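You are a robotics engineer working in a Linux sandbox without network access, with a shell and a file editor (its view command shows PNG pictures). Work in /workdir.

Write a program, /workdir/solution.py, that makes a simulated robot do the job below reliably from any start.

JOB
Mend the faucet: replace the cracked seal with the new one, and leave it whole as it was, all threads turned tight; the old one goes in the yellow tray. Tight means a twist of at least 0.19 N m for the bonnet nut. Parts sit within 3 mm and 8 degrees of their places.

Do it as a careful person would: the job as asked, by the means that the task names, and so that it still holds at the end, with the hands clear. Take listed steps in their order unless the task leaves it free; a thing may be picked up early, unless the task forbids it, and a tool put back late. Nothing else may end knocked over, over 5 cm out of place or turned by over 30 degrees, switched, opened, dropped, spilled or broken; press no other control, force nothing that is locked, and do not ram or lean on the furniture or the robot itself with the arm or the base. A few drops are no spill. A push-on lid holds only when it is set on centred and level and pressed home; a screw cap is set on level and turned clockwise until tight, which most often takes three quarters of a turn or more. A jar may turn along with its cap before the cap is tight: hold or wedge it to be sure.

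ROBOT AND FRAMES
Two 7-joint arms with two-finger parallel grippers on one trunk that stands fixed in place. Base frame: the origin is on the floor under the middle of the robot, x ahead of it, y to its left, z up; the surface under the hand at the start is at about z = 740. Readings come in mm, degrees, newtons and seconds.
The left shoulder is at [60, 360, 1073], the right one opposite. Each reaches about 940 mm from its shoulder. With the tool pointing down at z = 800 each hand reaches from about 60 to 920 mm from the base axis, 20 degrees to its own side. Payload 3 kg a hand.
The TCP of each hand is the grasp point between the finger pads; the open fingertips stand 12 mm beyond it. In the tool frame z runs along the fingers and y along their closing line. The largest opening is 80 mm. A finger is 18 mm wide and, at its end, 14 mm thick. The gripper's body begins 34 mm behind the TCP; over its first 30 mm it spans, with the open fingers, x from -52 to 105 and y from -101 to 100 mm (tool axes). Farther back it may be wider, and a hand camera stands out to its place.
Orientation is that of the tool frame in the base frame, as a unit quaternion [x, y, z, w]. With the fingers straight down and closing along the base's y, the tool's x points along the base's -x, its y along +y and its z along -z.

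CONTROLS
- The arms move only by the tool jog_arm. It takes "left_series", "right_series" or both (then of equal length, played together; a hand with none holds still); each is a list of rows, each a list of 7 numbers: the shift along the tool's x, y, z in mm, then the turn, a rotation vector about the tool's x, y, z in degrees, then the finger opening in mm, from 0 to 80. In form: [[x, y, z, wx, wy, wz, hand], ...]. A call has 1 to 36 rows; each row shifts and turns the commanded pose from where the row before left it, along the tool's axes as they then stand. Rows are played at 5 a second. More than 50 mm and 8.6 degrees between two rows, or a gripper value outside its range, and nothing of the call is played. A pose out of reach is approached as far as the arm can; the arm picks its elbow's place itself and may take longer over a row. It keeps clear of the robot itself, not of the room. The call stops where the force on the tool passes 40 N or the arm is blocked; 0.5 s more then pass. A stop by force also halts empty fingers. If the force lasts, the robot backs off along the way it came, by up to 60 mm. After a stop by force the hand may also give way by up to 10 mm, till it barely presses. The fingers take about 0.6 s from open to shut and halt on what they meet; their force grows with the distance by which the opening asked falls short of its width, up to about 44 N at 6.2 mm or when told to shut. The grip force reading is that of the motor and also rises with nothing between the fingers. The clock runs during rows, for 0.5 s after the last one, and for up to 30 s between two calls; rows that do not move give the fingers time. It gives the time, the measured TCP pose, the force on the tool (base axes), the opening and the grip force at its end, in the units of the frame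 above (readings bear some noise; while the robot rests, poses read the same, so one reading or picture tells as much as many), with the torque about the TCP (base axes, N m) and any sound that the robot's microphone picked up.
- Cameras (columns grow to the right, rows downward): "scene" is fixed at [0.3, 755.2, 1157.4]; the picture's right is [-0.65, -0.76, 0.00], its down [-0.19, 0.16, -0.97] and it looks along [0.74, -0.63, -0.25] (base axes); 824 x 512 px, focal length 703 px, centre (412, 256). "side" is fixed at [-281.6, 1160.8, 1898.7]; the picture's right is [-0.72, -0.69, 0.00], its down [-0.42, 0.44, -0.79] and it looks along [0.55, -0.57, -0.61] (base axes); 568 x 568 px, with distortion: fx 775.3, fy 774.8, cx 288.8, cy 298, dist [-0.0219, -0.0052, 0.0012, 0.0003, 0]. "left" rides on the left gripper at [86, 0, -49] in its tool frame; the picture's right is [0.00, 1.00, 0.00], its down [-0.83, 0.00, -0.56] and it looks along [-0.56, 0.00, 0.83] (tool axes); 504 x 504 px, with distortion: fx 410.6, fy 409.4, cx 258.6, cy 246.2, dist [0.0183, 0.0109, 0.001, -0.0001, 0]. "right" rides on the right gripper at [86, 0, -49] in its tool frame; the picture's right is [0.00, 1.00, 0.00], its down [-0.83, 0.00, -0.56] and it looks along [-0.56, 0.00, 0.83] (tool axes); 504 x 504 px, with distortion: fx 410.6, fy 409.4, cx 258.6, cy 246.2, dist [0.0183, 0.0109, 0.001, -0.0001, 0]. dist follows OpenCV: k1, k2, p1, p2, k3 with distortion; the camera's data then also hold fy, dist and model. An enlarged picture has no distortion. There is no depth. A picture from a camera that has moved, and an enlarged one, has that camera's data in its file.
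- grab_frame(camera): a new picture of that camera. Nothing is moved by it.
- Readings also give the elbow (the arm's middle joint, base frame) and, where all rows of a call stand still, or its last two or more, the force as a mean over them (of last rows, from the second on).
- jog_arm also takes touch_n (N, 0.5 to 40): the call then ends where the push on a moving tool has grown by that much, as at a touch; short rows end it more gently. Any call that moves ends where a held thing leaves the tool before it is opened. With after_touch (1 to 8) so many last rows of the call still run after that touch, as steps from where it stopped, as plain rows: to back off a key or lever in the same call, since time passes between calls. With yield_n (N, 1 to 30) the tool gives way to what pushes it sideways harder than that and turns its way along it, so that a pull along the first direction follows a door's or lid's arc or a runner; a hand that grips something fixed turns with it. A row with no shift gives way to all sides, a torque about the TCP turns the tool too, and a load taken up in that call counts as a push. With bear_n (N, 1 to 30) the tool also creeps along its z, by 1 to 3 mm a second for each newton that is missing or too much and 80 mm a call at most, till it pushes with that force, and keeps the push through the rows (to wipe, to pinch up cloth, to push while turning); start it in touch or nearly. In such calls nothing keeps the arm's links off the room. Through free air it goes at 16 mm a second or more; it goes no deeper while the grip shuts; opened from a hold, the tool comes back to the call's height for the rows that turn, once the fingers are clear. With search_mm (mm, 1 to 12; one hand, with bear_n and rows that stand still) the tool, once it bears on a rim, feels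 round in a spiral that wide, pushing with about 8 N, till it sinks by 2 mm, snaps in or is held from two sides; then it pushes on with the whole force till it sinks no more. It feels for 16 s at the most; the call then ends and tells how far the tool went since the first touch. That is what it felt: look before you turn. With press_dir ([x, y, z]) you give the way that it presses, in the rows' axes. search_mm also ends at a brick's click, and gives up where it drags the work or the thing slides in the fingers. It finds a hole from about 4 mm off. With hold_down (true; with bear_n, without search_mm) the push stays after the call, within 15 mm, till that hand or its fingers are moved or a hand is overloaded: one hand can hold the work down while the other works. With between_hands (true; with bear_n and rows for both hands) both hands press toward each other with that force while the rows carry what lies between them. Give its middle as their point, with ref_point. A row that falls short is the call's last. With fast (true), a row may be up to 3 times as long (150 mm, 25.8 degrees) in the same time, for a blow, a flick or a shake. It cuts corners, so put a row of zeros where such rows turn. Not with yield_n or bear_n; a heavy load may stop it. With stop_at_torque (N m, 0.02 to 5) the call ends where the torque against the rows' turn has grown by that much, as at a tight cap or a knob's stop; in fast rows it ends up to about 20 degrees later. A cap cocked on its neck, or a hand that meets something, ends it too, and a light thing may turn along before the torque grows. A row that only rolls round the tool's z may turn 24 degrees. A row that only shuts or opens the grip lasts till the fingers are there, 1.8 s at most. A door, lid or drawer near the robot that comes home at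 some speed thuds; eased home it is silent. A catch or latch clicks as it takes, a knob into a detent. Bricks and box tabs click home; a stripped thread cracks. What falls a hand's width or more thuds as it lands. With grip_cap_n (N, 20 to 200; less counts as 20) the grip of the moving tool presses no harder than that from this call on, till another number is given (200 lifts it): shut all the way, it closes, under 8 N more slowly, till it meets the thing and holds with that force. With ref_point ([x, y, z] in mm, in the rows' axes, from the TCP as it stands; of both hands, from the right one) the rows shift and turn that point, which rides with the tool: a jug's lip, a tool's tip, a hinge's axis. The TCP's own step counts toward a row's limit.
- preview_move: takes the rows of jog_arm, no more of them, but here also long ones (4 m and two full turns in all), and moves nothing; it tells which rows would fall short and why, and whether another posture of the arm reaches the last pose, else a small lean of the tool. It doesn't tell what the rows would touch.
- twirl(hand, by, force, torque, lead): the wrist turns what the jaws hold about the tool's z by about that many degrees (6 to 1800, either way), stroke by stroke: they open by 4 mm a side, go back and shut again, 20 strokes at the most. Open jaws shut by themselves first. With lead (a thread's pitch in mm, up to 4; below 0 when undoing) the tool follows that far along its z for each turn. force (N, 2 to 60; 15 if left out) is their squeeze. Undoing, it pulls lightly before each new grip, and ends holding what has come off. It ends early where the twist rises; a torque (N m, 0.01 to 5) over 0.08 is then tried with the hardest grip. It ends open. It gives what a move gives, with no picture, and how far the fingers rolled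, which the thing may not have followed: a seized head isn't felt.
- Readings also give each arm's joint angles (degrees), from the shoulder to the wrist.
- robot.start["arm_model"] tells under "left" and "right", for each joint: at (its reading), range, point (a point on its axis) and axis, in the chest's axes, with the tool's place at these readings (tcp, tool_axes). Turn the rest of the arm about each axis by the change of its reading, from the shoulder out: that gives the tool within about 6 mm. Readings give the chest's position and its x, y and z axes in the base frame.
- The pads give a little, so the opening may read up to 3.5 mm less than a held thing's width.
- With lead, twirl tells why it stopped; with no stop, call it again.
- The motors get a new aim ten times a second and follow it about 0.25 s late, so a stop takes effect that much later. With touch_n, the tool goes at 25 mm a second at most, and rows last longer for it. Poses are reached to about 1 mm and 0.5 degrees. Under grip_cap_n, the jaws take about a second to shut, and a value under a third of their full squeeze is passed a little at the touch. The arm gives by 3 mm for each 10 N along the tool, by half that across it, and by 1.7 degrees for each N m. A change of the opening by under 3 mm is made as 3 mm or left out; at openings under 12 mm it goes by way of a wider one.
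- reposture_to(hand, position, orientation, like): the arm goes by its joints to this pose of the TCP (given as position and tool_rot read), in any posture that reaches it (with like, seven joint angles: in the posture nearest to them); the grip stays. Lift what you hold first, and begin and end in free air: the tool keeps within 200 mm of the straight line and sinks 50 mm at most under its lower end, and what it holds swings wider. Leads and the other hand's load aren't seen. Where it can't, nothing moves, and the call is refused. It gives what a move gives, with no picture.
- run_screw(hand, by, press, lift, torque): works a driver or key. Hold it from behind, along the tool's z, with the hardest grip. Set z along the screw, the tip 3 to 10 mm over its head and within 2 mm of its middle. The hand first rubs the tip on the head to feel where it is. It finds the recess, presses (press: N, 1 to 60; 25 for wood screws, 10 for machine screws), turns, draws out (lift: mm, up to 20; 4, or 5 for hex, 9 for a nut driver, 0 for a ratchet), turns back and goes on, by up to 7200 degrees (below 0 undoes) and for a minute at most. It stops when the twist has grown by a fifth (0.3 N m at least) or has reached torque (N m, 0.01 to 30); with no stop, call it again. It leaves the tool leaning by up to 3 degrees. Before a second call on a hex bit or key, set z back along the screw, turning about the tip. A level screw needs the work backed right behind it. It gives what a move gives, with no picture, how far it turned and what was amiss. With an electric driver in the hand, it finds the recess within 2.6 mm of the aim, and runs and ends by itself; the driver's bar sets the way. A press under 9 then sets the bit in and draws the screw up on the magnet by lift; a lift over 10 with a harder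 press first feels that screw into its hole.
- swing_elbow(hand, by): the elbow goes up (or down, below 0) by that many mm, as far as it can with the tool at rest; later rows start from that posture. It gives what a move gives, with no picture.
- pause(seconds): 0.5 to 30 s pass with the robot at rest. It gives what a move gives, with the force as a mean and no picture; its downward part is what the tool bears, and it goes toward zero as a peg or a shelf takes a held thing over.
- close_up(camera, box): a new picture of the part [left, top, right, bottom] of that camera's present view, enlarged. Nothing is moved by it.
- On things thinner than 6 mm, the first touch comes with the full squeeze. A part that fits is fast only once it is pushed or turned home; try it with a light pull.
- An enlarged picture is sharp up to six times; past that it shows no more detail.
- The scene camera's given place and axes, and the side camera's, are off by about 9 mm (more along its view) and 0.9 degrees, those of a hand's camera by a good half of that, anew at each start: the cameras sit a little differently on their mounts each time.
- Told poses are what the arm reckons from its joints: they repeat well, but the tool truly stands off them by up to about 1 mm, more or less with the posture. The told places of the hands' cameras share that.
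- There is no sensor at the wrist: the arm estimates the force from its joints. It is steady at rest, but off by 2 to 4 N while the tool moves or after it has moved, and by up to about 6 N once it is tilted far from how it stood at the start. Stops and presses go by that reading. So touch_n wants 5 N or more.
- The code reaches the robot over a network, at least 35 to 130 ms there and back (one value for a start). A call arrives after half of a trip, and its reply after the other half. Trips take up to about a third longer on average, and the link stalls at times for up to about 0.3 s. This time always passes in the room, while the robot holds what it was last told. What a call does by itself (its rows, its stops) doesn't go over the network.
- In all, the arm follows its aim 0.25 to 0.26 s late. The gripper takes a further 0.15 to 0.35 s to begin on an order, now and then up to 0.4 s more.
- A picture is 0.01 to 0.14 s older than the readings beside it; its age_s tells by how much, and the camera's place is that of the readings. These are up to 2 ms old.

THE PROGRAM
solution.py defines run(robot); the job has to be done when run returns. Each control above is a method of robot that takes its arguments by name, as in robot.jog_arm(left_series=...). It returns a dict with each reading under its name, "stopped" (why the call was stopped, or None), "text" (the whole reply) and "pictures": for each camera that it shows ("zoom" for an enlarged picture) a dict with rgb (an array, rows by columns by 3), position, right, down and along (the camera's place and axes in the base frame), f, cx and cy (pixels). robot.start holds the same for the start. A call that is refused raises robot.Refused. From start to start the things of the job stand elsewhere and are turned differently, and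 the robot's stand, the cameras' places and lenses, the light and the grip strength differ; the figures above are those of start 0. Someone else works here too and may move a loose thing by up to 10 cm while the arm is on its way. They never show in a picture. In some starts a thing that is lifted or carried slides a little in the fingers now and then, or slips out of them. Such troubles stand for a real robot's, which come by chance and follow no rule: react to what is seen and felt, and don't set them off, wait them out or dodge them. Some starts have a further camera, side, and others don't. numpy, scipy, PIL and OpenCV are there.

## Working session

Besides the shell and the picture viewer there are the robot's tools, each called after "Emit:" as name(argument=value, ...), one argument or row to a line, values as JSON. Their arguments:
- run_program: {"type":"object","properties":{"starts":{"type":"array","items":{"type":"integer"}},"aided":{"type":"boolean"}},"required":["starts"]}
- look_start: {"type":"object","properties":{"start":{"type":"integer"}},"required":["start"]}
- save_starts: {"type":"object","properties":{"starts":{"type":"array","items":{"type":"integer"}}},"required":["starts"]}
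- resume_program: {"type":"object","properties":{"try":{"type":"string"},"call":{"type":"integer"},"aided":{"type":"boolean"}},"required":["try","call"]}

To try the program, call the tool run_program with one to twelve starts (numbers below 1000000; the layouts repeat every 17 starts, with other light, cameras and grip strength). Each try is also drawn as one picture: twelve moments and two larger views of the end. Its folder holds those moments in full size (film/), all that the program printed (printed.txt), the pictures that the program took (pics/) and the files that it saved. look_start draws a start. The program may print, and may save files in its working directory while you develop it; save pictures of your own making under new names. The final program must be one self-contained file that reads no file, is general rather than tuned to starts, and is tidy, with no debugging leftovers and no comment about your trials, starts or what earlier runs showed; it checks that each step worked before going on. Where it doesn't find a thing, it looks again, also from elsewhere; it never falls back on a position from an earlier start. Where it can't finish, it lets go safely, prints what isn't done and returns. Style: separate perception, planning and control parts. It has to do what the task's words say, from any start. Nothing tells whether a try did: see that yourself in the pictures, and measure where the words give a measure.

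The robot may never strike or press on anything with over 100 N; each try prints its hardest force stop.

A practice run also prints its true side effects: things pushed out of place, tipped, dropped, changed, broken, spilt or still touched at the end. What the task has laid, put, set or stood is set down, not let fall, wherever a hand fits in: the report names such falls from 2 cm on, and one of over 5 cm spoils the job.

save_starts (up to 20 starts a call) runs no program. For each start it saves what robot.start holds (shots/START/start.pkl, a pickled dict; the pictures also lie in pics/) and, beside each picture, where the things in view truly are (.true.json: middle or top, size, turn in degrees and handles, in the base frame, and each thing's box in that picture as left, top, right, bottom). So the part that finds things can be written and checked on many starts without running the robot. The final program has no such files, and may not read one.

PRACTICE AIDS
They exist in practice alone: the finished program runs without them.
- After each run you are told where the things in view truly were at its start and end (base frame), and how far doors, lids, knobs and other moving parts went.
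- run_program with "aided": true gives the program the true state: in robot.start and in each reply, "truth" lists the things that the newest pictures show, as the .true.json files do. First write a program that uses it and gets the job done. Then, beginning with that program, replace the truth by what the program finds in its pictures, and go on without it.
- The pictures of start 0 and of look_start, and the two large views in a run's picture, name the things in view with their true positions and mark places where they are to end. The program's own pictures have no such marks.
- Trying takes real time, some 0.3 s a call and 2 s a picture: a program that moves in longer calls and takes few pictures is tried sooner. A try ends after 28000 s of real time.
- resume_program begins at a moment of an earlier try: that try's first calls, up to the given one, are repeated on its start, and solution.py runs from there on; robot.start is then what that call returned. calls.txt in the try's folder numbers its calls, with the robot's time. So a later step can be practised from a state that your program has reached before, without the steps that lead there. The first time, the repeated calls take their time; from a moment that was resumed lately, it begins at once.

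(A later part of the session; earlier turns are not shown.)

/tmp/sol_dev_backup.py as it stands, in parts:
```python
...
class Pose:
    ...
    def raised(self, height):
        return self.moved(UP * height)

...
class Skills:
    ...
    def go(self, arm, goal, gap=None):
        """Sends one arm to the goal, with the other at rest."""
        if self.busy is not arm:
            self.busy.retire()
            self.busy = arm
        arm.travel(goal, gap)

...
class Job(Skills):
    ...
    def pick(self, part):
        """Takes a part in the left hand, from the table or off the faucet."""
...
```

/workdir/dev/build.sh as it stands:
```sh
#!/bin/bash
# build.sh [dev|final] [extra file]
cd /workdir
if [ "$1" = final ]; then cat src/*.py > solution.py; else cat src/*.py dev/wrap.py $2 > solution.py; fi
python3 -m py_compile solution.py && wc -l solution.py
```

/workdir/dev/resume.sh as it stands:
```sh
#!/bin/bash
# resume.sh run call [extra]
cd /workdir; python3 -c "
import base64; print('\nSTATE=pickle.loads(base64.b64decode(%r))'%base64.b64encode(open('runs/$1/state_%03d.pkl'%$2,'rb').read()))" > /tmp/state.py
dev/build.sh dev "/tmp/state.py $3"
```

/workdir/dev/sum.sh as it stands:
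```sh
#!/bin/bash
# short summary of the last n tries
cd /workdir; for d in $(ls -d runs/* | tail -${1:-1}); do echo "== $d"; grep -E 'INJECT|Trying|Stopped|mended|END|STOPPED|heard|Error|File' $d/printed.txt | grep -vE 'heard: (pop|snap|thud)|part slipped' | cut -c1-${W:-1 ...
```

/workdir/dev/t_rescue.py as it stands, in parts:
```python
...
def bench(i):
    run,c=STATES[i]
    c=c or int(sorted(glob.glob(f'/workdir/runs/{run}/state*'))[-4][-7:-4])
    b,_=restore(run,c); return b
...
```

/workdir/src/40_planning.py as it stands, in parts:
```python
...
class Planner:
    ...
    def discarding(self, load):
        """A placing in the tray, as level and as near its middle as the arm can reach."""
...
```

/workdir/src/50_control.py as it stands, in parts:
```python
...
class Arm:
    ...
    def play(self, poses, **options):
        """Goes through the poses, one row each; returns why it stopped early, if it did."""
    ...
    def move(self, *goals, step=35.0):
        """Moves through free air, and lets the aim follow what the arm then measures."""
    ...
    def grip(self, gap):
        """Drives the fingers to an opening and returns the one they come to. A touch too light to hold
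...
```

```bash
cd /workdir; cmp solution.py dev/final_v2.py && echo "final in place"
sed -n '/STEP discard/,/STEP put_on new/p' runs/078_start148/printed.txt | head -24 | cut -c1-160; ls runs/078_start148/*.pkl
```

```text
final in place
STEP discard cracked seal c98 t339 cpu43
  100 stk cracked seal s0.76 (719.1 19.5 855.7) h90 t0.2 E(-0.9 -0.5 0.3) off(-0.1 0.3 -0.3)
  102 feel l (0.4 -1.3 35.6)>(-0.3 -0.5 -0.3) h90 l0 w56.8
  104 feel l (0.3 -0.5 -16.2)>(0.6 -0.6 0.5) h90 l0 w33.5
  105 held cracked seal s0.74 (718.9 19.4 872.5) h90 t0.3 E(-1.1 -0.6 0.1) mv(-1.1 -0.0 0.0)
  108 trk tray s0.52 (638.9 -155.8 740.2) h-6 t0.1 E(-3.1 0.2 0.2)
  110 held cracked seal s0.83 (638.6 -154.5 769.6) h138 t0.3 E(0.6 -0.5 -0.8) mv(0.3 0.3 0.4)
  112 feel l (0.1 0.3 15.0)>(0.8 -0.2 3.9) h138 l0 w33.5 touch
  116 trk cracked seal s0.71 (638.4 -154.5 744.2) h139 t0.1 E(-0.6 -0.5 0.8)
  118 trk tray s0.32 (638.5 -154.9 740.4) h-7 t0.2 E(-4.5 2.1 0.4)
  118 trk cracked seal s0.52 (638.4 -154.0 744.0) h139 t0.1 E(-0.6 -0.0 0.6)
STEP put_on new seal c118 t367 cpu48
STEP discard cracked seal c249 t686 cpu69
  251 trk tray s0.34 (638.6 -154.9 740.7) h-7 t0.4 E(-4.4 2.2 0.7)
  251 trk cracked seal s0.50 (638.3 -154.1 744.0) h139 t0.2 E(-0.7 -0.1 0.6)
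The faucet is mended.
END calls 253 t696 cpu70 elbow-363.1
                                                                                                                                                                
runs/078_start148/state_028.pkl
runs/078_start148/state_046.pkl
runs/078_start148/state_062.pkl
runs/078_start148/state_083.pkl
runs/078_start148/state_098.pkl
runs/078_start148/state_118.pkl
runs/078_start148/state_165.pkl
runs/078_start148/state_184.pkl
runs/078_start148/state_186.pkl
runs/078_start148/state_208.pkl
runs/078_start148/state_230.pkl
runs/078_start148/state_249.pkl
```

```bash
cd /workdir; cat > /tmp/hook.py <<'E'

def _h(job):
    a=job.left
    job.pick(job.bench.old_seal)
    tool,gap=a.plan.discarding(a.load)
    job.go(a,tool.raised(70))
    a.grip(60); a.play([a.aim]*5); a.move(a.aim.raised(60))
    raise SystemExit
HOOK['discard cracked seal']=_h
E
dev/resume.sh 078_start148 98 /tmp/hook.py
```

```text
1885 solution.py
```

Emit:
resume_program(
  try="078_start148",
  call=98,
  aided=true,
)

```text
start 148: the program ran to its end; ended at 370 s after 18 calls; force stops 0; side effects: none; picture: runs/081_start148/film.png
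truly, at the start (base frame, mm): new seal middle [773.0, -177.0, 744.0], turned 89.0 degrees; faucet handle middle [720.0, 57.0, 936.0], turned -90.0 degrees; trim sleeve middle [720.0, 20.0, 879.0], turned -90.0 degrees; scrap top [642.0, -156.0, 744.0], turned 174.0 degrees
truly, at the end (base frame, mm): new seal middle [773.0, -177.0, 744.0], turned 89.0 degrees; faucet cartridge middle [421.0, -30.0, 774.0], turned -90.0 degrees; pressure ring middle [421.0, -30.0, 775.0], turned -90.0 degrees; faucet handle middle [550.0, 60.0, 757.0], turned -90.0 degrees; bonnet nut middle [421.0, 120.0, 773.0], turned -142.0 degrees; trim sleeve middle [601.0, 240.0, 780.0], turned -90.0 degrees; cracked seal middle [639.0, -155.0, 748.0], turned -41.0 degrees; scrap top [642.0, -156.0, 744.0], turned 174.0 degrees
```

```bash
cd /workdir; dev/build.sh final
```

```text
1789 solution.py
```

```bash
cd /workdir; dev/build.sh dev
```

```text
1874 solution.py
```

Emit:
run_program(
  starts=[153,154,155,156,157,158,159,160,161,162,163,164],
  aided=true,
)

```text
start 153: the program ran to its end; ended at 849 s after 315 calls; force stops 0; side effects: none; picture: runs/082_start153/film.png
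truly, at the start (base frame, mm): new seal middle [674.0, -53.0, 744.0], turned -175.0 degrees; faucet handle middle [670.0, 107.0, 936.0], turned -90.0 degrees; trim sleeve middle [670.0, 70.0, 879.0], turned -90.0 degrees; scrap top [900.0, -78.0, 744.0], turned -87.0 degrees; faucet leaflet middle [786.0, 413.0, 873.0], turned -84.0 degrees
truly, at the end (base frame, mm): new seal middle [670.0, 70.0, 860.0], turned -90.0 degrees; faucet handle middle [671.0, 107.0, 936.0], turned -90.0 degrees; trim sleeve middle [670.0, 70.0, 879.0], turned -89.0 degrees; cracked seal middle [895.0, -81.0, 748.0], turned 178.0 degrees; scrap top [900.0, -78.0, 744.0], turned -87.0 degrees

start 154: the program ran to its end; ended at 957 s after 305 calls; force stops 0; side effects: none; picture: runs/082_start154/film.png
truly, at the start (base frame, mm): new seal middle [757.0, 20.0, 745.0], turned 62.0 degrees; faucet handle middle [670.0, 57.0, 936.0], turned -90.0 degrees; trim sleeve middle [670.0, 20.0, 879.0], turned -90.0 degrees; scrap top [599.0, -276.0, 744.0], turned 130.0 degrees
truly, at the end (base frame, mm): new seal middle [670.0, 20.0, 860.0], turned 90.0 degrees; faucet handle middle [670.0, 57.0, 936.0], turned -90.0 degrees; trim sleeve middle [670.0, 20.0, 879.0], turned -90.0 degrees; cracked seal middle [584.0, -257.0, 748.0], turned 150.0 degrees; scrap top [599.0, -277.0, 744.0], turned 130.0 degrees

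start 155: the program ran to its end; ended at 1247 s after 482 calls; force stops 0; side effects: none; picture: runs/082_start155/film.png
truly, at the start (base frame, mm): new seal middle [646.0, -20.0, 744.0], turned 36.0 degrees; faucet handle middle [720.0, 157.0, 936.0], turned -90.0 degrees; trim sleeve middle [720.0, 120.0, 879.0], turned -90.0 degrees; scrap top [757.0, -102.0, 744.0], turned -171.0 degrees
truly, at the end (base frame, mm): new seal middle [720.0, 120.0, 860.0], turned 89.0 degrees; faucet cartridge middle [720.0, 120.0, 899.0], turned -90.0 degrees; faucet handle middle [523.0, 163.0, 757.0], turned 45.0 degrees; trim sleeve middle [720.0, 120.0, 879.0], turned -91.0 degrees; cracked seal middle [733.0, -106.0, 748.0], turned -175.0 degrees; scrap top [757.0, -102.0, 744.0], turned -171.0 degrees

start 156: the program ran to its end; ended at 665 s after 225 calls; force stops 0; side effects: none; picture: runs/082_start156/film.png
truly, at the start (base frame, mm): new seal middle [623.0, -60.0, 744.0], turned -166.0 degrees; faucet handle middle [670.0, 107.0, 936.0], turned -90.0 degrees; trim sleeve middle [670.0, 70.0, 879.0], turned -90.0 degrees; scrap top [808.0, -88.0, 744.0], turned -152.0 degrees
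truly, at the end (base frame, mm): new seal middle [670.0, 70.0, 860.0], turned -91.0 degrees; faucet handle middle [670.0, 107.0, 936.0], turned -90.0 degrees; trim sleeve middle [670.0, 70.0, 879.0], turned -91.0 degrees; cracked seal middle [791.0, -99.0, 748.0], turned -173.0 degrees; scrap top [808.0, -88.0, 744.0], turned -152.0 degrees

start 157: the program ran to its end; ended at 622 s after 223 calls; force stops 0; side effects: none; picture: runs/082_start157/film.png
truly, at the start (base frame, mm): new seal middle [553.0, 72.0, 744.0], turned 117.0 degrees; faucet handle middle [670.0, 57.0, 936.0], turned -90.0 degrees; trim sleeve middle [670.0, 20.0, 879.0], turned -90.0 degrees; scrap top [704.0, -174.0, 744.0], turned -71.0 degrees; faucet leaflet middle [756.0, 363.0, 873.0], turned -92.0 degrees; yellow tray middle [704.0, -174.0, 752.0], turned -71.0 degrees
truly, at the end (base frame, mm): new seal middle [670.0, 19.0, 860.0], turned 91.0 degrees; faucet handle middle [670.0, 56.0, 936.0], turned -90.0 degrees; trim sleeve middle [670.0, 20.0, 879.0], turned -89.0 degrees; cracked seal middle [693.0, -149.0, 748.0], turned -39.0 degrees; scrap top [702.0, -173.0, 744.0], turned -71.0 degrees

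start 158: the program ran to its end; ended at 1398 s after 737 calls; force stops 0; side effects: none; picture: runs/082_start158/film.png
truly, at the start (base frame, mm): new seal middle [526.0, 83.0, 744.0], turned -178.0 degrees; faucet handle middle [670.0, 107.0, 936.0], turned -90.0 degrees; trim sleeve middle [670.0, 70.0, 879.0], turned -90.0 degrees; scrap top [811.0, -125.0, 744.0], turned 96.0 degrees
truly, at the end (base frame, mm): new seal middle [420.0, 81.0, 757.0], turned -60.0 degrees; faucet cartridge middle [600.0, -132.0, 774.0], turned -90.0 degrees; pressure ring middle [600.0, -132.0, 775.0], turned -90.0 degrees; faucet handle middle [511.0, 229.0, 757.0], turned -90.0 degrees; bonnet nut middle [420.0, 380.0, 773.0], turned -95.0 degrees; trim sleeve middle [481.0, -40.0, 780.0], turned -89.0 degrees; cracked seal middle [810.0, -124.0, 748.0], turned 97.0 degrees; scrap top [811.0, -125.0, 744.0], turned 96.0 degrees

start 159: the program ran to its end; ended at 758 s after 250 calls; force stops 0; side effects: none; picture: runs/082_start159/film.png
truly, at the start (base frame, mm): new seal middle [566.0, -104.0, 744.0], turned 167.0 degrees; faucet handle middle [720.0, 157.0, 936.0], turned -90.0 degrees; trim sleeve middle [720.0, 120.0, 879.0], turned -90.0 degrees; scrap top [845.0, -73.0, 744.0], turned -63.0 degrees
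truly, at the end (base frame, mm): new seal middle [720.0, 120.0, 860.0], turned 91.0 degrees; faucet handle middle [720.0, 157.0, 936.0], turned -91.0 degrees; trim sleeve middle [720.0, 120.0, 879.0], turned -90.0 degrees; cracked seal middle [835.0, -80.0, 748.0], turned 1.0 degrees; scrap top [844.0, -74.0, 744.0], turned -63.0 degrees

start 160: the program ran to its end; ended at 727 s after 268 calls; force stops 0; side effects: none; picture: runs/082_start160/film.png
truly, at the start (base frame, mm): new seal middle [711.0, -218.0, 744.0], turned 99.0 degrees; faucet handle middle [670.0, 7.0, 936.0], turned -90.0 degrees; trim sleeve middle [670.0, -30.0, 879.0], turned -90.0 degrees; scrap top [911.0, -172.0, 744.0], turned -102.0 degrees
truly, at the end (base frame, mm): new seal middle [670.0, -30.0, 860.0], turned 89.0 degrees; faucet handle middle [669.0, 7.0, 936.0], turned -90.0 degrees; trim sleeve middle [670.0, -30.0, 879.0], turned -90.0 degrees; cracked seal middle [898.0, -167.0, 748.0], turned -5.0 degrees; scrap top [907.0, -172.0, 744.0], turned -102.0 degrees

start 161: the program ran to its end; ended at 805 s after 276 calls; force stops 0; side effects: none; picture: runs/082_start161/film.png
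truly, at the start (base frame, mm): new seal middle [690.0, -61.0, 744.0], turned -75.0 degrees; faucet handle middle [720.0, 107.0, 936.0], turned -90.0 degrees; trim sleeve middle [720.0, 70.0, 879.0], turned -90.0 degrees; scrap top [810.0, -141.0, 744.0], turned -76.0 degrees
truly, at the end (base frame, mm): new seal middle [720.0, 70.0, 860.0], turned -91.0 degrees; faucet handle middle [719.0, 107.0, 936.0], turned -89.0 degrees; trim sleeve middle [720.0, 70.0, 879.0], turned -90.0 degrees; cracked seal middle [809.0, -140.0, 748.0], turned -163.0 degrees; scrap top [810.0, -141.0, 744.0], turned -76.0 degrees

start 162: the program ran to its end; ended at 835 s after 321 calls; force stops 0; side effects: none; picture: runs/082_start162/film.png
truly, at the start (base frame, mm): new seal middle [645.0, -254.0, 744.0], turned 26.0 degrees; faucet handle middle [670.0, 57.0, 936.0], turned -90.0 degrees; trim sleeve middle [670.0, 20.0, 879.0], turned -90.0 degrees; scrap top [866.0, -87.0, 744.0], turned 8.0 degrees
truly, at the end (base frame, mm): new seal middle [670.0, 19.0, 860.0], turned 90.0 degrees; faucet handle middle [671.0, 56.0, 936.0], turned -90.0 degrees; trim sleeve middle [670.0, 20.0, 879.0], turned -88.0 degrees; cracked seal middle [838.0, -92.0, 748.0], turned -1.0 degrees; scrap top [864.0, -87.0, 744.0], turned 8.0 degrees

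start 163: the program ran to its end; ended at 699 s after 231 calls; force stops 0; side effects: none; picture: runs/082_start163/film.png
truly, at the start (base frame, mm): new seal middle [640.0, -92.0, 744.0], turned 176.0 degrees; faucet handle middle [670.0, 107.0, 936.0], turned -90.0 degrees; trim sleeve middle [670.0, 70.0, 879.0], turned -90.0 degrees; scrap top [789.0, -105.0, 744.0], turned -100.0 degrees
truly, at the end (base frame, mm): new seal middle [670.0, 70.0, 860.0], turned 89.0 degrees; faucet handle middle [670.0, 107.0, 936.0], turned -90.0 degrees; trim sleeve middle [670.0, 70.0, 879.0], turned -90.0 degrees; cracked seal middle [775.0, -100.0, 748.0], turned 169.0 degrees; scrap top [785.0, -104.0, 744.0], turned -99.0 degrees

start 164: the program ran to its end; ended at 704 s after 229 calls; force stops 0; side effects: none; picture: runs/082_start164/film.png
truly, at the start (base frame, mm): new seal middle [501.0, -31.0, 744.0], turned 57.0 degrees; faucet handle middle [720.0, 157.0, 936.0], turned -90.0 degrees; trim sleeve middle [720.0, 120.0, 879.0], turned -90.0 degrees; scrap top [837.0, -91.0, 744.0], turned -16.0 degrees
truly, at the end (base frame, mm): new seal middle [720.0, 120.0, 860.0], turned 90.0 degrees; faucet handle middle [720.0, 157.0, 936.0], turned -90.0 degrees; trim sleeve middle [720.0, 120.0, 879.0], turned -90.0 degrees; cracked seal middle [817.0, -85.0, 748.0], turned 169.0 degrees; scrap top [837.0, -91.0, 744.0], turned -16.0 degrees
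```

```bash
cd /workdir; dev/build.sh final; H=14 W=130 dev/sum.sh 12
```

```text
1789 solution.py
== runs/082_start153
      1 Trying again: the new seal is not in the fingers as it should be
      1 The faucet is mended.
      1 END calls 315 t849 cpu107 elbow-361.1
== runs/082_start154
      1    STOPPED 169 stopped in row 2 (right hand): the held thing left the tool; the comma
      1 Trying again: the new seal is not where it should be
      1 The faucet is mended.
      1 END calls 305 t957 cpu169 elbow-363.0
== runs/082_start155
      1    STOPPED 39 stopped in row 13 (left hand): the held thing left the tool; the comma
      1 Trying again: the new seal is not in the fingers as it should be
      1    STOPPED 204 stopped in row 3 (left hand): it sank and bears again, or is held from two sides; the commanded pose is now the mea
      1 Trying again: the fingers touched something on their way to the handle
      1 Trying again: the handle is not where it should be
      1 Trying again: the handle offers no steady grasp
      1 Trying again: the handle is not where it should be
      1 Trying again: the arm fell short of its goal
      1 Trying again: the handle offers no steady grasp
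      1    STOPPED 387 stopped in row 15 (left hand): the held thing left the tool; the comma
      1 Trying again: the handle offers no steady grasp
      1    STOPPED 416 stopped in row 5 (left hand): the held thing left the tool; the comman
      1 Stopped: the handle is not where it should be. Not done: put on the handle, see that the cracked seal is still in the tray.
      1 END calls 482 t1246 cpu206 elbow-363.1
== runs/082_start156
      1 The faucet is mended.
      1 END calls 225 t665 cpu71 elbow-359.0
== runs/082_start157
      1 The faucet is mended.
      1 END calls 223 t622 cpu69 elbow-360.0
== runs/082_start158
      1    STOPPED 124 stopped in row 30 (left hand): the held thing left the tool; the comma
      1    STOPPED 170 stopped in row 8 (left hand): the held thing left the tool; the comman
      1 Trying again: the new seal is not in the fingers as it should be
      1 Trying again: the new seal offers no steady grasp
      1 Trying again: the new seal is not in the fingers as it should be
      2 Trying again: the new seal does not come to stand within reach
      1 Trying again: the new seal is not in the fingers as it should be
      1    STOPPED 569 stopped in row 2 (left hand): the held thing left the tool; the comman
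      1    STOPPED 592 stopped in row 2 (left hand): the held thing left the tool; the comman
      1    STOPPED 594 stopped in row 2 (left hand): the held thing left the tool; the comman
      2 Trying again: the new seal is not in the fingers as it should be
      1 Stopped: the new seal offers no steady grasp. Not done: put on the new seal, put on the cartridge, put on the ring, put on the nut
      1 END calls 737 t1398 cpu276 elbow-369.1
== runs/082_start159
      1 The faucet is mended.
      1 END calls 250 t758 cpu78 elbow-360.0
== runs/082_start160
      1 The faucet is mended.
      1 END calls 268 t727 cpu83 elbow-389.1
== runs/082_start161
      1 Trying again: the new seal is not in the fingers as it should be
      1    STOPPED 202 stopped in row 3 (left hand): it sank and bears again, or is held from two sides; the commanded pose is now the mea
      1 The faucet is mended.
      1 END calls 276 t805 cpu97 elbow-371.0
== runs/082_start162
      1    STOPPED 151 stopped in row 2 (right hand): the held thing left the tool; the comma
      1    STOPPED 172 stopped in row 2 (left hand): the held thing left the tool; the comman
      1 Trying again: the new seal is not in the fingers as it should be
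      1 The faucet is mended.
      1 END calls 321 t835 cpu100 elbow-366.9
== runs/082_start163
      1    STOPPED 156 stopped in row 3 (left hand): it sank and bears again, or is held from two sides; the commanded pose is now the mea
      1    STOPPED 222 stopped in row 3 (left hand): it sank and bears again, or is held from two sides; the commanded pose is now the mea
      1 The faucet is mended.
      1 END calls 231 t698 cpu69 elbow-359.1
== runs/082_start164
      1    STOPPED 125 stopped in row 2 (left hand): the held thing left the tool; the comman
      1    STOPPED 127 stopped in row 2 (left hand): the held thing left the tool; the comman
      1 The faucet is mended.
      1 END calls 229 t704 cpu69 elbow-359.2
```

```bash
cd /workdir; sed -n '/STEP take_off handle/,/STEP take_off sleeve/p' runs/082_start155/printed.txt | cut -c1-150; sed -n '/STEP put_on handle/,$p' runs/082_start155/printed.txt | cut -c1-150 | head -130
```

```text
STEP take_off handle c28 t58 cpu38
  32 stk handle s0.81 (721.0 119.1 920.3) h90 t3.7 E(1.0 -0.7 -0.1) off(-0.1 -0.2 -0.1)
  34 feel l (-0.1 0.5 35.7)>(-0.3 0.2 -0.2) h90 l0 w61.0
  36 feel l (-0.5 0.2 -16.0)>(-0.3 0.3 -0.2) h90 l0 w39.4
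  37 held handle s0.82 (721.3 119.0 937.0) h90 t4.4 E(1.0 -0.6 0.2) mv(0.3 -0.2 0.7)
   39 heard: thud
   STOPPED 39 stopped in row 13 (left hand): the held thing left the tool; the comma
Trying again: the part slipped out of the fingers
  45 id handle s0.00 none
  49 id handle s0.00 none
  53 id handle s0.31 (323.8 240.4 762.8) h-135 t93.5 E(6.5 1.8 4.4) tilt174
  55 id handle s0.00 none
  57 id handle s0.00 none
  59 id handle s0.00 none
  61 id handle s0.00 none
  63 id handle s0.19 (251.4 101.4 758.6) h84 t86.3 E(-67.8 -62.0 4.3) tilt174 3s
  65 id handle s0.26 (280.3 174.0 768.0) h52 t176.3 E(-1.4 1.8 1.1) tilt174 4s
  69 id handle s0.61 (280.5 173.2 766.9) h49 t173.9 E(0.9 -0.0 1.5) 11s
STEP take_off sleeve c69 t157 cpu64
STEP put_on handle c255 t794 cpu112
  257 trk handle s0.45 (279.0 173.1 764.4) h47 t172.7 E(-0.9 0.6 -0.1)
  259 trk handle s0.50 (278.3 173.5 763.7) h48 t173.1 E(-1.8 1.1 -1.1)
  261 feel l (9.1 -8.0 32.0)>(0.8 -0.4 1.9) h-42 l20 w61.4 touch
Trying again: the fingers touched something on their way to the handle
  264 trk handle s0.63 (279.9 173.2 767.5) h48 t174.8 E(0.3 -0.2 1.7)
  266 trk handle s0.71 (280.3 172.6 768.7) h48 t176.1 E(0.1 -0.7 2.3) tilt174
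  268 trk handle s0.70 (280.1 172.3 768.8) h48 t175.6 E(0.0 -0.8 2.7)
  270 feel l (18.3 -16.3 24.9)>(-0.4 -0.0 -0.2) h138 l45 w61.0
  272 feel l (-0.4 -0.1 -16.1)>(-0.0 0.2 -0.0) h138 l45 w39.8
  273 held handle s0.78 (279.3 172.6 782.6) h48 t175.9 E(0.8 -0.3 0.1) mv(-1.2 0.1 -2.4)
  275 held handle s0.82 (503.0 173.4 789.3) h6 t104.6 E(0.4 0.0 0.4) tilt107 mv(0.2 -0.4 -0.4)
  277 feel l (-0.3 0.3 14.6)>(0.5 0.1 5.5) h93 l29 w39.8 touch
  281 trk handle s-0.36 (505.1 179.2 760.9) h4 t92.3 E(0.9 0.6 0.8) tilt90
Trying again: the handle is not where it should be
  283 id handle s0.44 (505.4 178.3 759.0) h4 t88.7 E(1.5 -0.0 -0.2)
  287 id handle s0.38 (505.4 178.4 759.6) h4 t88.3 E(1.4 -0.1 0.1) 7s
  291 trk handle s0.57 (504.7 180.0 759.8) h4 t89.7 E(0.5 1.3 0.4)
Trying again: the handle offers no steady grasp
  295 trk handle s0.37 (505.4 179.7 760.4) h4 t90.4 E(1.3 1.2 0.8)
  297 trk handle s0.37 (505.0 179.4 760.6) h4 t90.4 E(0.9 0.9 1.3)
  299 feel l (1.1 -20.5 29.1)>(0.2 0.5 -0.3) h94 l35 w60.8
  301 feel l (0.3 0.4 -16.2)>(0.4 -0.7 0.6) h94 l35 w39.4
  302 held handle s0.88 (505.9 178.4 778.6) h4 t90.1 E(0.8 0.8 2.9) mv(0.8 0.1 1.0)
  304 held handle s0.81 (503.5 169.1 781.8) h-2 t30.0 E(1.0 2.1 0.6) mv(-0.0 -0.6 -0.0)
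  306 feel l (0.4 0.3 15.5)>(-0.3 0.2 3.9) h94 l25 w39.4 touch
  310 trk handle s0.09 (509.1 166.6 739.4) h-7 t0.2 E(10.8 20.1 0.4)
Trying again: the handle is not where it should be
  312 id handle s0.70 (508.9 166.9 740.0) h-43 t0.0 E(1.2 0.2 1.0) 4s
  316 id handle s0.65 (508.9 166.5 739.3) h-43 t0.1 E(1.2 -0.1 0.3) 8s
  318 trk handle s0.61 (508.9 166.5 739.3) h-43 t0.1 E(1.2 -0.2 0.3)
  320 trk handle s0.62 (508.9 166.5 739.3) h-43 t0.1 E(1.2 -0.1 0.3)
  322 feel l (-0.9 -1.4 38.0)>(-0.7 -2.1 31.3) h-43 l0 w60.5
Trying again: the arm fell short of its goal
  326 trk handle s0.40 (508.9 167.0 739.3) h-43 t0.1 E(1.2 0.3 0.4)
  328 trk handle s0.37 (508.9 167.0 739.4) h-43 t0.1 E(1.2 0.3 0.4)
  330 feel l (-0.3 -0.0 34.9)>(0.2 0.3 -0.2) h137 l0 w60.5
  332 feel l (0.3 0.5 -16.1)>(0.0 0.4 0.3) h137 l0 w39.4
  333 held handle s0.81 (509.2 167.7 755.5) h-44 t0.2 E(0.2 -0.3 -0.6) mv(0.5 0.6 -0.4)
  335 held handle s0.83 (539.9 196.5 764.8) h-89 t0.1 E(0.6 -0.6 -0.2) mv(0.2 -0.1 -0.2)
  337 feel l (0.1 -0.4 15.1)>(0.0 -0.3 4.1) h92 l0 w39.4 touch
  341 trk handle s0.71 (539.5 196.1 739.5) h-89 t0.1 E(1.2 0.0 0.5)
  343 trk handle s0.74 (539.4 196.3 739.4) h-89 t0.1 E(1.1 0.3 0.4)
  345 trk handle s0.71 (539.6 196.1 739.4) h-89 t0.1 E(1.3 0.1 0.4)
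  347 feel l (-0.3 -0.2 35.0)>(-0.3 0.2 -0.4) h91 l0 w60.5
  349 feel l (-0.4 0.2 -16.5)>(-0.7 0.1 0.0) h91 l0 w39.4
  350 held handle s0.82 (539.7 196.1 755.7) h-89 t0.1 E(0.2 -0.0 -0.4) mv(0.5 0.1 -0.1)
  352 held handle s0.81 (538.3 195.8 764.6) h-89 t0.3 E(-0.2 -0.4 -0.6) mv(-0.7 0.0 -0.0)
  354 feel l (-0.7 0.2 14.8)>(0.2 -0.0 4.3) h91 l0 w39.4 touch
  358 trk handle s0.73 (538.7 196.1 739.4) h-89 t0.1 E(1.4 -0.0 0.4)
  360 trk handle s0.63 (538.5 195.3 739.4) h-89 t0.1 E(1.1 -0.7 0.4)
Trying again: the handle offers no steady grasp
  362 trk handle s0.74 (538.5 195.6 739.4) h-89 t0.1 E(1.2 -0.5 0.4)
  364 trk handle s0.73 (538.4 195.6 739.5) h-89 t0.1 E(1.1 -0.5 0.5)
  366 feel l (-0.1 0.2 34.7)>(0.1 0.5 -0.2) h91 l0 w60.5
  368 feel l (0.1 0.7 -16.3)>(0.8 0.8 -0.3) h91 l0 w39.4
  369 held handle s0.81 (539.6 196.0 755.1) h-90 t0.1 E(0.8 -0.2 -0.1) mv(0.5 0.1 -0.3)
  371 held handle s0.78 (540.2 197.4 764.7) h-90 t0.5 E(0.2 0.2 -0.7) mv(0.2 0.0 0.6)
  373 feel l (0.3 0.7 14.7)>(0.3 -0.5 4.2) h91 l0 w39.4 touch
  377 trk handle s0.70 (540.4 195.6 739.3) h-89 t0.1 E(0.8 -0.4 0.3)
  379 trk handle s0.62 (540.2 195.2 739.4) h-89 t0.1 E(0.6 -0.9 0.4)
  381 trk handle s0.61 (540.3 195.2 739.4) h-89 t0.1 E(0.7 -0.9 0.4)
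  383 feel l (-0.7 0.4 34.7)>(-0.4 0.7 0.4) h271 l0 w60.5
  385 feel l (-0.4 0.8 -15.5)>(-0.2 0.2 0.0) h271 l0 w39.4
  386 held handle s0.85 (540.9 194.9 754.8) h-90 t0.3 E(1.2 -0.3 -0.4) mv(0.5 0.2 -0.1)
   387 heard: thud
   STOPPED 387 stopped in row 15 (left hand): the held thing left the tool; the comma
Trying again: the part slipped out of the fingers
  393 id handle s0.55 (538.3 142.3 758.5) h-172 t90.5 E(1.1 -0.4 0.1) 4s
  397 id handle s0.31 (537.8 142.5 759.5) h-171 t87.9 E(1.1 -0.8 0.1) tilt90 7s
  401 trk handle s0.50 (536.8 144.2 760.1) h-171 t89.9 E(0.3 0.9 0.1)
Trying again: the handle offers no steady grasp
  405 trk handle s0.37 (537.8 142.4 756.5) h-172 t90.5 E(0.7 -0.4 -1.1)
  407 trk handle s0.39 (537.9 142.9 757.8) h-171 t92.1 E(1.1 -0.3 -1.1) tilt90
  409 feel l (3.8 -19.9 29.2)>(0.8 0.0 0.2) h99 l35 w60.8
  411 feel l (-0.2 -0.2 -15.6)>(0.3 0.1 0.3) h99 l35 w39.6
  412 held handle s0.89 (538.6 143.4 777.7) h-171 t90.5 E(1.2 0.1 0.8) mv(1.2 0.4 3.8)
  414 held handle s0.79 (573.0 179.1 783.0) h-163 t29.3 E(0.9 0.0 0.0) mv(-0.1 -0.2 0.1)
   STOPPED 416 stopped in row 5 (left hand): the held thing left the tool; the comman
Trying again: the part slipped out of the fingers
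  422 id handle s0.63 (591.2 119.7 765.8) h-172 t173.8 E(0.9 -0.1 0.8) 4s
  426 id handle s0.40 (591.0 120.0 765.7) h-172 t173.3 E(0.7 -0.2 0.7) 9s
  428 trk handle s0.51 (590.0 119.7 765.8) h-171 t174.7 E(-0.2 -0.2 0.3)
  430 trk handle s0.52 (590.0 119.6 765.7) h-171 t174.8 E(-0.1 -0.3 0.2)
  432 feel l (0.3 -0.1 35.4)>(0.4 0.2 -0.3) h189 l0 w61.0
  434 feel l (0.1 0.2 -16.4)>(0.1 0.1 -0.2) h189 l0 w40.0
  435 held handle s0.72 (589.8 119.3 781.8) h-171 t174.5 E(-0.4 -0.4 -0.6) mv(-0.0 -0.2 0.0)
  437 held handle s0.66 (577.2 165.6 791.3) h-172 t173.7 E(-0.2 -0.0 0.4) mv(0.1 -0.1 -0.2)
  439 feel l (-0.1 -0.1 14.6)>(0.4 0.5 4.5) h189 l1 w40.0 touch
  443 trk handle s0.52 (577.0 165.1 765.9) h-171 t174.7 E(-0.2 -0.4 0.4)
  445 trk handle s0.23 (579.2 163.8 763.9) h-172 t172.6 E(1.6 -1.9 -0.5)
  447 trk handle s0.26 (579.2 163.3 763.6) h-172 t172.8 E(1.7 -2.5 -0.9)
  449 feel l (-1.3 12.8 33.0)>(0.2 0.5 1.7) h98 l20 w61.0
  451 feel l (1.0 0.3 -13.5)>(-0.2 0.7 0.3) h98 l20 w40.0
  452 held handle s0.66 (580.4 162.9 777.6) h-173 t173.5 E(0.9 -3.2 -0.2) mv(1.6 -0.6 -0.6)
  454 held handle s0.55 (520.8 194.8 790.4) h-34 t104.8 E(0.5 0.2 -0.6) mv(0.0 -0.4 1.5)
  456 feel l (0.2 -0.6 15.0)>(0.6 0.4 1.1) h233 l57 w40.0
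  460 trk handle s0.40 (524.9 195.8 756.5) h-36 t90.6 E(0.4 -0.9 -1.5)
  463 trk handle s0.37 (526.3 196.8 756.5) h-37 t90.4 E(1.5 -0.0 -1.8)
  465 trk handle s0.58 (526.8 197.4 760.3) h-38 t90.3 E(1.2 0.3 0.5)
  467 trk handle s0.48 (527.1 197.6 760.3) h-38 t90.4 E(1.4 0.5 0.5)
  469 feel l (-7.5 -9.5 32.5)>(0.1 0.3 -0.4) h232 l20 w60.8
  471 feel l (-0.0 0.2 -16.3)>(-0.2 0.6 -0.2) h232 l20 w39.2
  472 held handle s0.84 (527.4 197.6 776.1) h-38 t89.8 E(1.6 0.5 0.4) mv(0.6 -0.3 -0.4)
  474 held handle s0.77 (547.9 198.2 782.1) h-88 t29.8 E(1.1 -0.3 -0.5) mv(-0.6 1.0 0.8)
  476 feel l (-0.5 0.3 14.3)>(0.1 0.6 3.9) h187 l40 w39.2 touch
  480 trk handle s0.04 (548.1 192.0 740.0) h-94 t0.0 E(22.4 -7.0 0.9)
Stopped: the handle is not where it should be. Not done: put on the handle, see that the cracked seal is still in the tray.
END calls 482 t1246 cpu206 elbow-363.1
                                                                                                                                                      
```

```bash
cd /workdir; sed -n '/STEP put_on new seal/,$p' runs/082_start158/printed.txt | cut -c1-130 | head -150
```

```text
STEP put_on new seal c159 t494 cpu73
  161 trk new seal s0.79 (525.4 83.6 740.4) h2 t0.1 E(-0.6 0.6 1.0)
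  163 trk new seal s0.79 (525.4 83.3 740.3) h2 t0.1 E(-0.6 0.3 0.9)
  165 feel l (-0.5 -0.1 34.3)>(-0.3 -0.1 -0.7) h182 l0 w56.0
  167 feel l (-0.5 -0.1 -16.6)>(-0.3 0.3 -0.1) h182 l0 w32.5
  168 held new seal s0.70 (525.3 84.0 756.2) h2 t0.6 E(-0.6 1.0 -0.2) mv(-0.0 0.3 -0.7)
   170 heard: thud
   STOPPED 170 stopped in row 8 (left hand): the held thing left the tool; the comman
Trying again: the part slipped out of the fingers
  176 id new seal s0.37 (528.0 75.5 756.5) h-16 t89.6 E(-0.3 0.1 -0.5) 4s
  180 id new seal s0.52 (527.7 75.8 756.6) h166 t90.6 E(-0.4 0.3 -0.4) 9s
  182 trk new seal s0.81 (528.2 76.5 757.4) h-14 t90.1 E(0.0 1.0 0.4)
  184 trk new seal s0.81 (528.1 76.3 757.5) h-14 t89.9 E(-0.0 0.9 0.5)
  186 feel l (-0.3 0.3 35.4)>(-0.3 -0.1 0.2) h76 l0 w55.5
  188 feel l (0.7 -0.1 -15.7)>(0.3 0.1 -0.3) h76 l0 w32.9
  189 held new seal s0.72 (528.3 76.6 773.6) h-14 t90.1 E(-0.7 2.1 0.6) mv(-0.4 0.1 0.6)
  191 held new seal s0.63 (416.4 77.9 782.3) h123 t88.8 E(-1.8 -0.6 1.4) mv(-0.0 0.1 0.6)
  193 feel l (0.2 -0.3 15.0)>(-0.1 -0.0 6.0) h211 l0 w32.9 touch
  197 trk new seal s0.76 (408.9 93.3 757.1) h121 t90.1 E(-0.1 1.6 0.1)
  199 trk new seal s0.79 (408.8 93.1 757.3) h121 t90.0 E(-0.2 1.5 0.3)
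  201 trk new seal s0.78 (408.7 93.0 757.2) h121 t89.9 E(-0.4 1.4 0.2)
  203 feel l (-0.3 -0.4 35.0)>(-0.1 -0.3 0.1) h31 l0 w55.9
  205 feel l (-0.1 -0.3 -15.8)>(0.0 -0.2 0.2) h31 l0 w32.9
  206 held new seal s0.81 (408.6 93.5 773.5) h118 t88.5 E(-0.4 0.8 0.6) mv(-0.2 0.4 0.2)
  208 held new seal s0.80 (416.2 77.6 782.6) h117 t89.9 E(0.3 0.7 0.6) mv(0.1 -0.1 -0.3)
  210 feel l (-0.0 -0.8 15.3)>(-0.0 0.2 4.8) h31 l2 w32.9 touch
  214 trk new seal s0.78 (412.9 82.0 756.9) h120 t89.5 E(-1.1 1.4 -0.0)
  216 trk new seal s0.65 (413.4 81.8 757.6) h121 t89.7 E(-0.6 1.2 0.6)
  218 trk new seal s0.63 (413.3 81.8 757.5) h121 t89.7 E(-0.7 1.2 0.5)
  220 feel l (9.7 6.0 33.3)>(-0.3 -0.7 0.3) h211 l20 w55.9
  222 feel l (0.1 -0.8 -15.7)>(0.2 -0.1 0.4) h211 l20 w32.9
  223 held new seal s0.85 (413.9 82.3 772.7) h122 t90.7 E(-0.2 0.7 -0.3) mv(0.1 -0.1 -0.9)
  225 held new seal s0.84 (416.1 77.3 782.6) h121 t90.2 E(0.0 1.6 -0.4) mv(0.1 -0.1 0.4)
  227 feel l (-0.1 -0.5 14.9)>(0.5 -0.5 4.3) h211 l19 w32.9 touch
  231 trk new seal s0.69 (417.2 75.3 757.1) h121 t89.8 E(0.2 0.7 0.1)
  233 trk new seal s0.53 (416.6 74.6 756.8) h118 t86.4 E(-0.5 0.0 0.0) tilt90
  235 trk new seal s0.73 (417.2 74.7 757.4) h123 t90.9 E(0.1 0.1 0.3)
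  237 feel l (21.7 13.3 24.3)>(-0.5 0.5 -0.1) h211 l45 w55.9
  239 feel l (0.1 0.4 -16.2)>(-0.1 0.3 0.1) h211 l45 w32.9
  240 held new seal s0.46 (417.2 75.0 769.7) h122 t90.4 E(1.2 0.3 -3.3) mv(-0.4 0.5 -3.8)
  242 held new seal s0.51 (416.2 78.6 782.0) h121 t90.1 E(1.2 0.9 -4.0) mv(0.0 -0.0 -0.2)
  244 held new seal s0.54 (416.1 78.7 781.1) h121 t90.2 E(0.1 1.1 -5.0) mv(-0.2 0.2 -0.8)
  246 feel l (0.4 -0.4 15.2)>(0.4 0.3 1.1) h212 l45 w32.9
  250 trk new seal s0.72 (415.6 77.1 756.7) h-56 t89.8 E(-0.5 0.5 -0.3)
  252 trk new seal s0.52 (415.0 76.8 756.6) h119 t87.1 E(-1.1 0.2 -0.1) tilt90
  254 trk new seal s0.74 (415.4 77.0 757.2) h122 t91.2 E(-0.7 0.4 0.1)
  256 feel l (21.0 13.1 25.4)>(-0.5 -0.0 -0.1) h212 l45 w55.9
  258 feel l (-0.3 0.1 -16.0)>(0.2 -0.0 0.7) h212 l45 w32.7
  259 held new seal s0.52 (415.5 77.9 774.2) h124 t91.3 E(-0.7 1.4 1.1) mv(-0.6 1.0 0.1)
  261 held new seal s0.58 (416.5 77.0 783.2) h122 t88.8 E(-0.7 0.6 1.3) mv(0.1 -0.1 0.7)
  263 feel l (0.1 -0.5 15.3)>(0.7 0.7 3.7) h212 l44 w32.9 touch
  267 trk new seal s0.81 (417.1 77.5 757.2) h120 t90.7 E(0.1 -0.1 0.1)
  269 trk new seal s0.50 (416.6 77.2 756.9) h123 t86.4 E(-0.4 -0.4 0.2) tilt90
  271 trk new seal s0.75 (417.2 77.4 757.3) h120 t91.1 E(0.1 -0.2 0.2)
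  273 trk new seal s0.52 (416.6 77.4 757.0) h123 t86.9 E(-0.4 -0.2 0.3) tilt90
  275 trk new seal s0.76 (417.2 77.3 757.3) h114 t90.9 E(0.2 -0.3 0.3)
  277 trk new seal s0.53 (416.8 77.2 756.7) h123 t86.9 E(-0.3 -0.4 -0.1) tilt90
  279 feel l (16.5 10.4 28.7)>(-0.1 -0.0 -0.4) h211 l35 w55.9
  281 feel l (-0.2 -0.1 -16.1)>(-0.4 -0.0 -0.6) h211 l35 w32.7
  282 held new seal s0.40 (416.3 77.6 772.3) h125 t87.7 E(-0.9 0.1 0.5) tilt90 mv(-0.2 0.3 -0.1)
  283 feel l (-0.2 0.1 15.5)>(0.1 0.1 0.2) h211 l35 w32.7 touch
Trying again: the new seal is not in the fingers as it should be
  288 id new seal s0.41 (417.5 77.7 756.6) h89 t88.5 E(-0.6 0.1 -0.3) 4s
  292 id new seal s0.55 (424.8 83.5 757.2) h121 t90.3 E(-1.1 1.1 0.2) 9s
  294 trk new seal s0.80 (425.3 82.4 756.9) h122 t89.4 E(-0.6 0.0 -0.0)
Trying again: the new seal offers no steady grasp
  296 trk new seal s0.82 (425.5 83.4 757.2) h121 t89.8 E(-0.4 1.0 0.2)
  298 trk new seal s0.78 (425.6 83.4 757.3) h121 t89.8 E(-0.4 1.1 0.4)
  300 feel l (-0.0 0.1 34.9)>(0.1 0.0 0.1) h31 l0 w55.7
  302 feel l (0.2 0.0 -15.8)>(0.1 0.0 0.2) h31 l0 w32.7
  303 held new seal s0.81 (425.4 83.6 773.4) h121 t89.7 E(0.5 1.3 0.5) mv(-0.2 0.2 -0.0)
  305 held new seal s0.64 (415.7 78.2 782.0) h-59 t89.0 E(-1.3 0.5 1.1) mv(-0.3 0.6 0.8)
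  307 feel l (-0.3 0.1 15.0)>(-0.4 0.1 5.4) h211 l1 w32.7 touch
  311 trk new seal s0.77 (416.9 79.0 756.9) h-59 t90.1 E(-0.2 1.4 -0.1)
  313 trk new seal s0.50 (416.1 78.3 757.4) h-57 t87.6 E(-1.0 0.7 0.6) tilt90
  315 trk new seal s0.53 (415.7 78.0 757.5) h-62 t86.5 E(-1.4 0.4 0.8) tilt90
  317 feel l (16.9 11.3 28.5)>(-0.6 0.1 -0.4) h212 l35 w55.7
  319 feel l (-0.6 0.1 -16.4)>(-0.2 0.4 0.2) h212 l35 w32.7
  320 held new seal s0.42 (416.0 78.5 773.7) h-63 t87.6 E(-0.0 -0.3 0.9) tilt90 mv(-0.1 0.2 -0.4)
  321 feel l (0.4 0.3 16.6)>(0.2 0.5 0.2) h212 l35 w32.7
Trying again: the new seal is not in the fingers as it should be
  326 id new seal s0.39 (423.8 84.8 756.7) h-52 t91.6 E(-0.1 0.5 -0.4) 4s
  330 id new seal s0.56 (423.2 86.1 758.1) h-59 t90.0 E(-0.7 1.7 1.1) 9s
  332 trk new seal s0.78 (423.7 85.2 757.5) h-59 t90.1 E(-0.2 0.8 0.5)
  334 trk new seal s0.65 (423.5 85.1 757.3) h-62 t89.0 E(-0.4 0.7 0.3)
  336 feel l (20.6 13.5 24.5)>(-0.8 0.1 -0.6) h211 l45 w55.7
  338 feel l (-0.5 -0.0 -16.3)>(-0.3 0.5 0.3) h211 l45 w32.9
  339 held new seal s0.56 (425.3 83.5 770.4) h-52 t92.1 E(1.3 -1.8 -2.8) tilt90 mv(1.2 -2.0 -3.7)
  341 held new seal s0.56 (601.0 414.8 781.3) h-13 t90.5 E(2.8 -0.6 -3.7) tilt88 mv(0.6 -0.1 -0.4)
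  343 feel l (-0.1 0.7 14.3)>(-0.2 -0.5 1.2) h256 l47 w32.9
  347 trk new seal s0.79 (598.7 414.4 757.1) h166 t90.0 E(0.6 -0.0 0.1)
  349 trk new seal s0.77 (598.0 415.0 757.1) h166 t90.0 E(-0.1 0.6 0.1)
  351 trk new seal s0.76 (598.0 415.0 757.1) h-14 t90.0 E(-0.1 0.6 0.1)
  353 feel l (-0.1 -0.8 34.7)>(-0.6 0.1 0.0) h76 l0 w55.9
  355 feel l (-0.6 -0.0 -15.8)>(-0.1 -0.1 0.0) h76 l0 w32.7
  356 held new seal s0.86 (598.1 414.9 772.6) h-13 t90.9 E(0.0 0.4 0.5) mv(-0.4 0.1 -0.4)
  358 held new seal s0.67 (415.5 77.6 782.0) h120 t88.5 E(-0.6 -0.0 1.1) mv(0.0 0.0 0.6)
  360 feel l (0.1 0.1 14.6)>(0.4 -0.2 3.6) h211 l1 w32.7 touch
  364 trk new seal s0.77 (417.1 78.2 756.9) h121 t89.9 E(0.0 1.6 -0.1)
  366 trk new seal s0.63 (416.7 77.2 757.5) h123 t91.2 E(-0.3 0.6 0.4)
  368 trk new seal s0.62 (416.6 77.2 757.6) h123 t91.5 E(-0.5 0.7 0.5)
  370 feel l (17.8 10.7 28.7)>(0.2 -0.3 0.1) h212 l35 w55.7
  372 feel l (0.2 -0.3 -15.9)>(0.4 0.1 0.1) h212 l35 w32.7
  373 held new seal s0.69 (416.8 77.6 775.4) h121 t89.2 E(-1.3 -0.0 2.5) mv(0.1 -0.0 1.8)
  375 held new seal s0.73 (416.9 77.5 783.2) h122 t90.3 E(-0.2 -0.1 2.2) mv(0.0 0.0 -0.2)
  377 feel l (1.2 -0.3 14.7)>(0.9 -0.2 5.1) h212 l36 w32.7 touch
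  381 trk new seal s0.54 (416.4 77.4 757.0) h119 t87.5 E(-0.7 -0.2 0.2) tilt90
  383 trk new seal s0.53 (416.3 77.3 757.3) h118 t86.6 E(-0.8 -0.3 0.6) tilt90
  385 trk new seal s0.51 (416.3 77.3 757.5) h118 t86.5 E(-0.8 -0.3 0.8) tilt90
  387 feel l (17.4 10.3 28.7)>(0.0 -0.3 0.1) h211 l35 w55.7
  389 feel l (-0.2 -0.4 -16.0)>(-0.1 -0.1 0.8) h211 l35 w32.7
  390 held new seal s0.68 (415.9 77.9 776.8) h121 t89.0 E(-1.1 0.3 2.9) mv(-0.2 0.4 2.7)
  392 held new seal s0.71 (416.6 76.7 782.0) h122 t89.9 E(-0.5 0.1 2.1) mv(0.4 -0.5 -1.1)
  394 feel l (0.1 0.3 15.0)>(0.5 0.0 6.6) h211 l36 w32.7 touch
  398 trk new seal s0.55 (416.4 77.0 757.0) h120 t87.1 E(-0.7 0.4 0.2) tilt90
  400 trk new seal s0.49 (416.1 77.0 757.1) h119 t86.4 E(-1.0 0.5 0.4) tilt90
  402 trk new seal s0.51 (416.3 76.8 757.2) h119 t86.4 E(-0.8 0.3 0.5) tilt90
  404 feel l (17.5 10.8 28.7)>(0.4 -0.0 0.2) h212 l35 w55.7
  406 feel l (0.4 0.1 -15.9)>(0.8 0.3 -0.2) h212 l35 w32.7
  407 held new seal s0.72 (416.6 77.3 775.2) h122 t89.3 E(-1.5 -0.3 2.2) mv(-0.1 0.2 2.4)
  409 held new seal s0.66 (416.0 77.7 783.8) h122 t89.7 E(-1.1 0.1 3.9) mv(0.1 -0.0 1.4)
  411 feel l (0.1 0.2 15.3)>(0.0 -0.2 6.4) h212 l36 w32.7 touch
  415 trk new seal s0.58 (417.2 78.2 756.9) h46 t83.6 E(0.1 0.7 0.4) tilt90
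  417 trk new seal s0.59 (416.5 77.6 758.3) h-64 t91.6 E(-0.6 0.0 1.2)
  419 trk new seal s0.62 (416.5 77.6 758.4) h124 t91.6 E(-0.6 0.1 1.2)
  421 feel l (16.4 10.4 28.7)>(-0.5 0.0 0.1) h212 l35 w55.7
  423 feel l (-0.4 0.0 -15.9)>(-0.2 -0.5 0.0) h212 l35 w32.7
  424 held new seal s0.73 (416.3 77.9 774.7) h122 t89.2 E(-0.8 0.3 1.8) mv(-0.4 0.7 0.5)
  426 held new seal s0.72 (416.4 77.7 782.7) h123 t90.1 E(-0.8 0.1 2.7) mv(0.1 -0.1 0.6)
  428 feel l (-0.2 0.3 15.4)>(0.3 0.0 6.3) h212 l36 w32.7 touch
  432 trk new seal s0.51 (416.5 76.9 756.9) h-54 t87.3 E(-0.7 0.4 0.1) tilt90
Trying again: the new seal does not come to stand within reach
  434 trk new seal s0.52 (416.1 76.8 757.1) h126 t86.5 E(-1.1 0.3 0.4) tilt90
  436 trk new seal s0.50 (416.1 76.7 757.3) h126 t86.4 E(-1.0 0.1 0.6) tilt90
  438 feel l (17.0 11.1 28.8)>(0.5 -0.2 0.2) h213 l35 w55.7
  440 feel l (0.4 -0.3 -15.9)>(0.3 0.2 -0.3) h213 l35 w32.7
  441 held new seal s0.48 (415.9 77.1 773.3) h128 t87.6 E(-1.4 0.8 1.5) tilt90 mv(-0.0 0.0 0.6)
  443 held new seal s0.47 (416.3 77.4 783.0) h126 t90.0 E(-2.0 0.1 2.0) tilt92 mv(-0.1 0.2 1.4)
  445 feel l (0.3 -0.2 15.0)>(0.5 0.0 5.2) h213 l37 w32.7 touch
  449 trk new seal s0.65 (417.1 77.3 757.9) h122 t88.8 E(-1.0 0.8 1.0)
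  451 trk new seal s0.49 (416.7 76.7 757.6) h121 t86.6 E(-1.4 0.2 0.9) tilt90
  453 trk new seal s0.47 (416.8 76.5 757.5) h124 t86.5 E(-1.4 0.0 0.8) tilt90
  455 feel l (16.5 11.4 29.2)>(-0.6 -0.1 -0.2) h213 l35 w55.7
  457 feel l (-0.1 0.1 -16.0)>(0.1 -0.0 -0.0) h213 l35 w32.7
  458 held new seal s0.48 (417.5 76.5 772.2) h124 t86.0 E(-0.6 -0.0 -0.5) tilt90 mv(0.1 -0.1 -1.6)
  460 held new seal s0.46 (416.2 78.4 782.8) h121 t91.7 E(0.1 -0.2 -0.4) tilt94 mv(-0.2 0.4 0.3)
  462 feel l (-0.4 0.3 14.4)>(0.2 -0.0 4.3) h213 l39 w32.7 touch
  466 trk new seal s0.84 (415.0 78.2 756.7) h123 t90.6 E(-0.1 0.6 -0.4)
  468 trk new seal s0.60 (414.7 77.8 757.6) h-60 t91.5 E(-0.5 0.3 0.5)
  470 trk new seal s0.59 (414.6 77.7 757.8) h-55 t91.5 E(-0.5 0.2 0.7)
```

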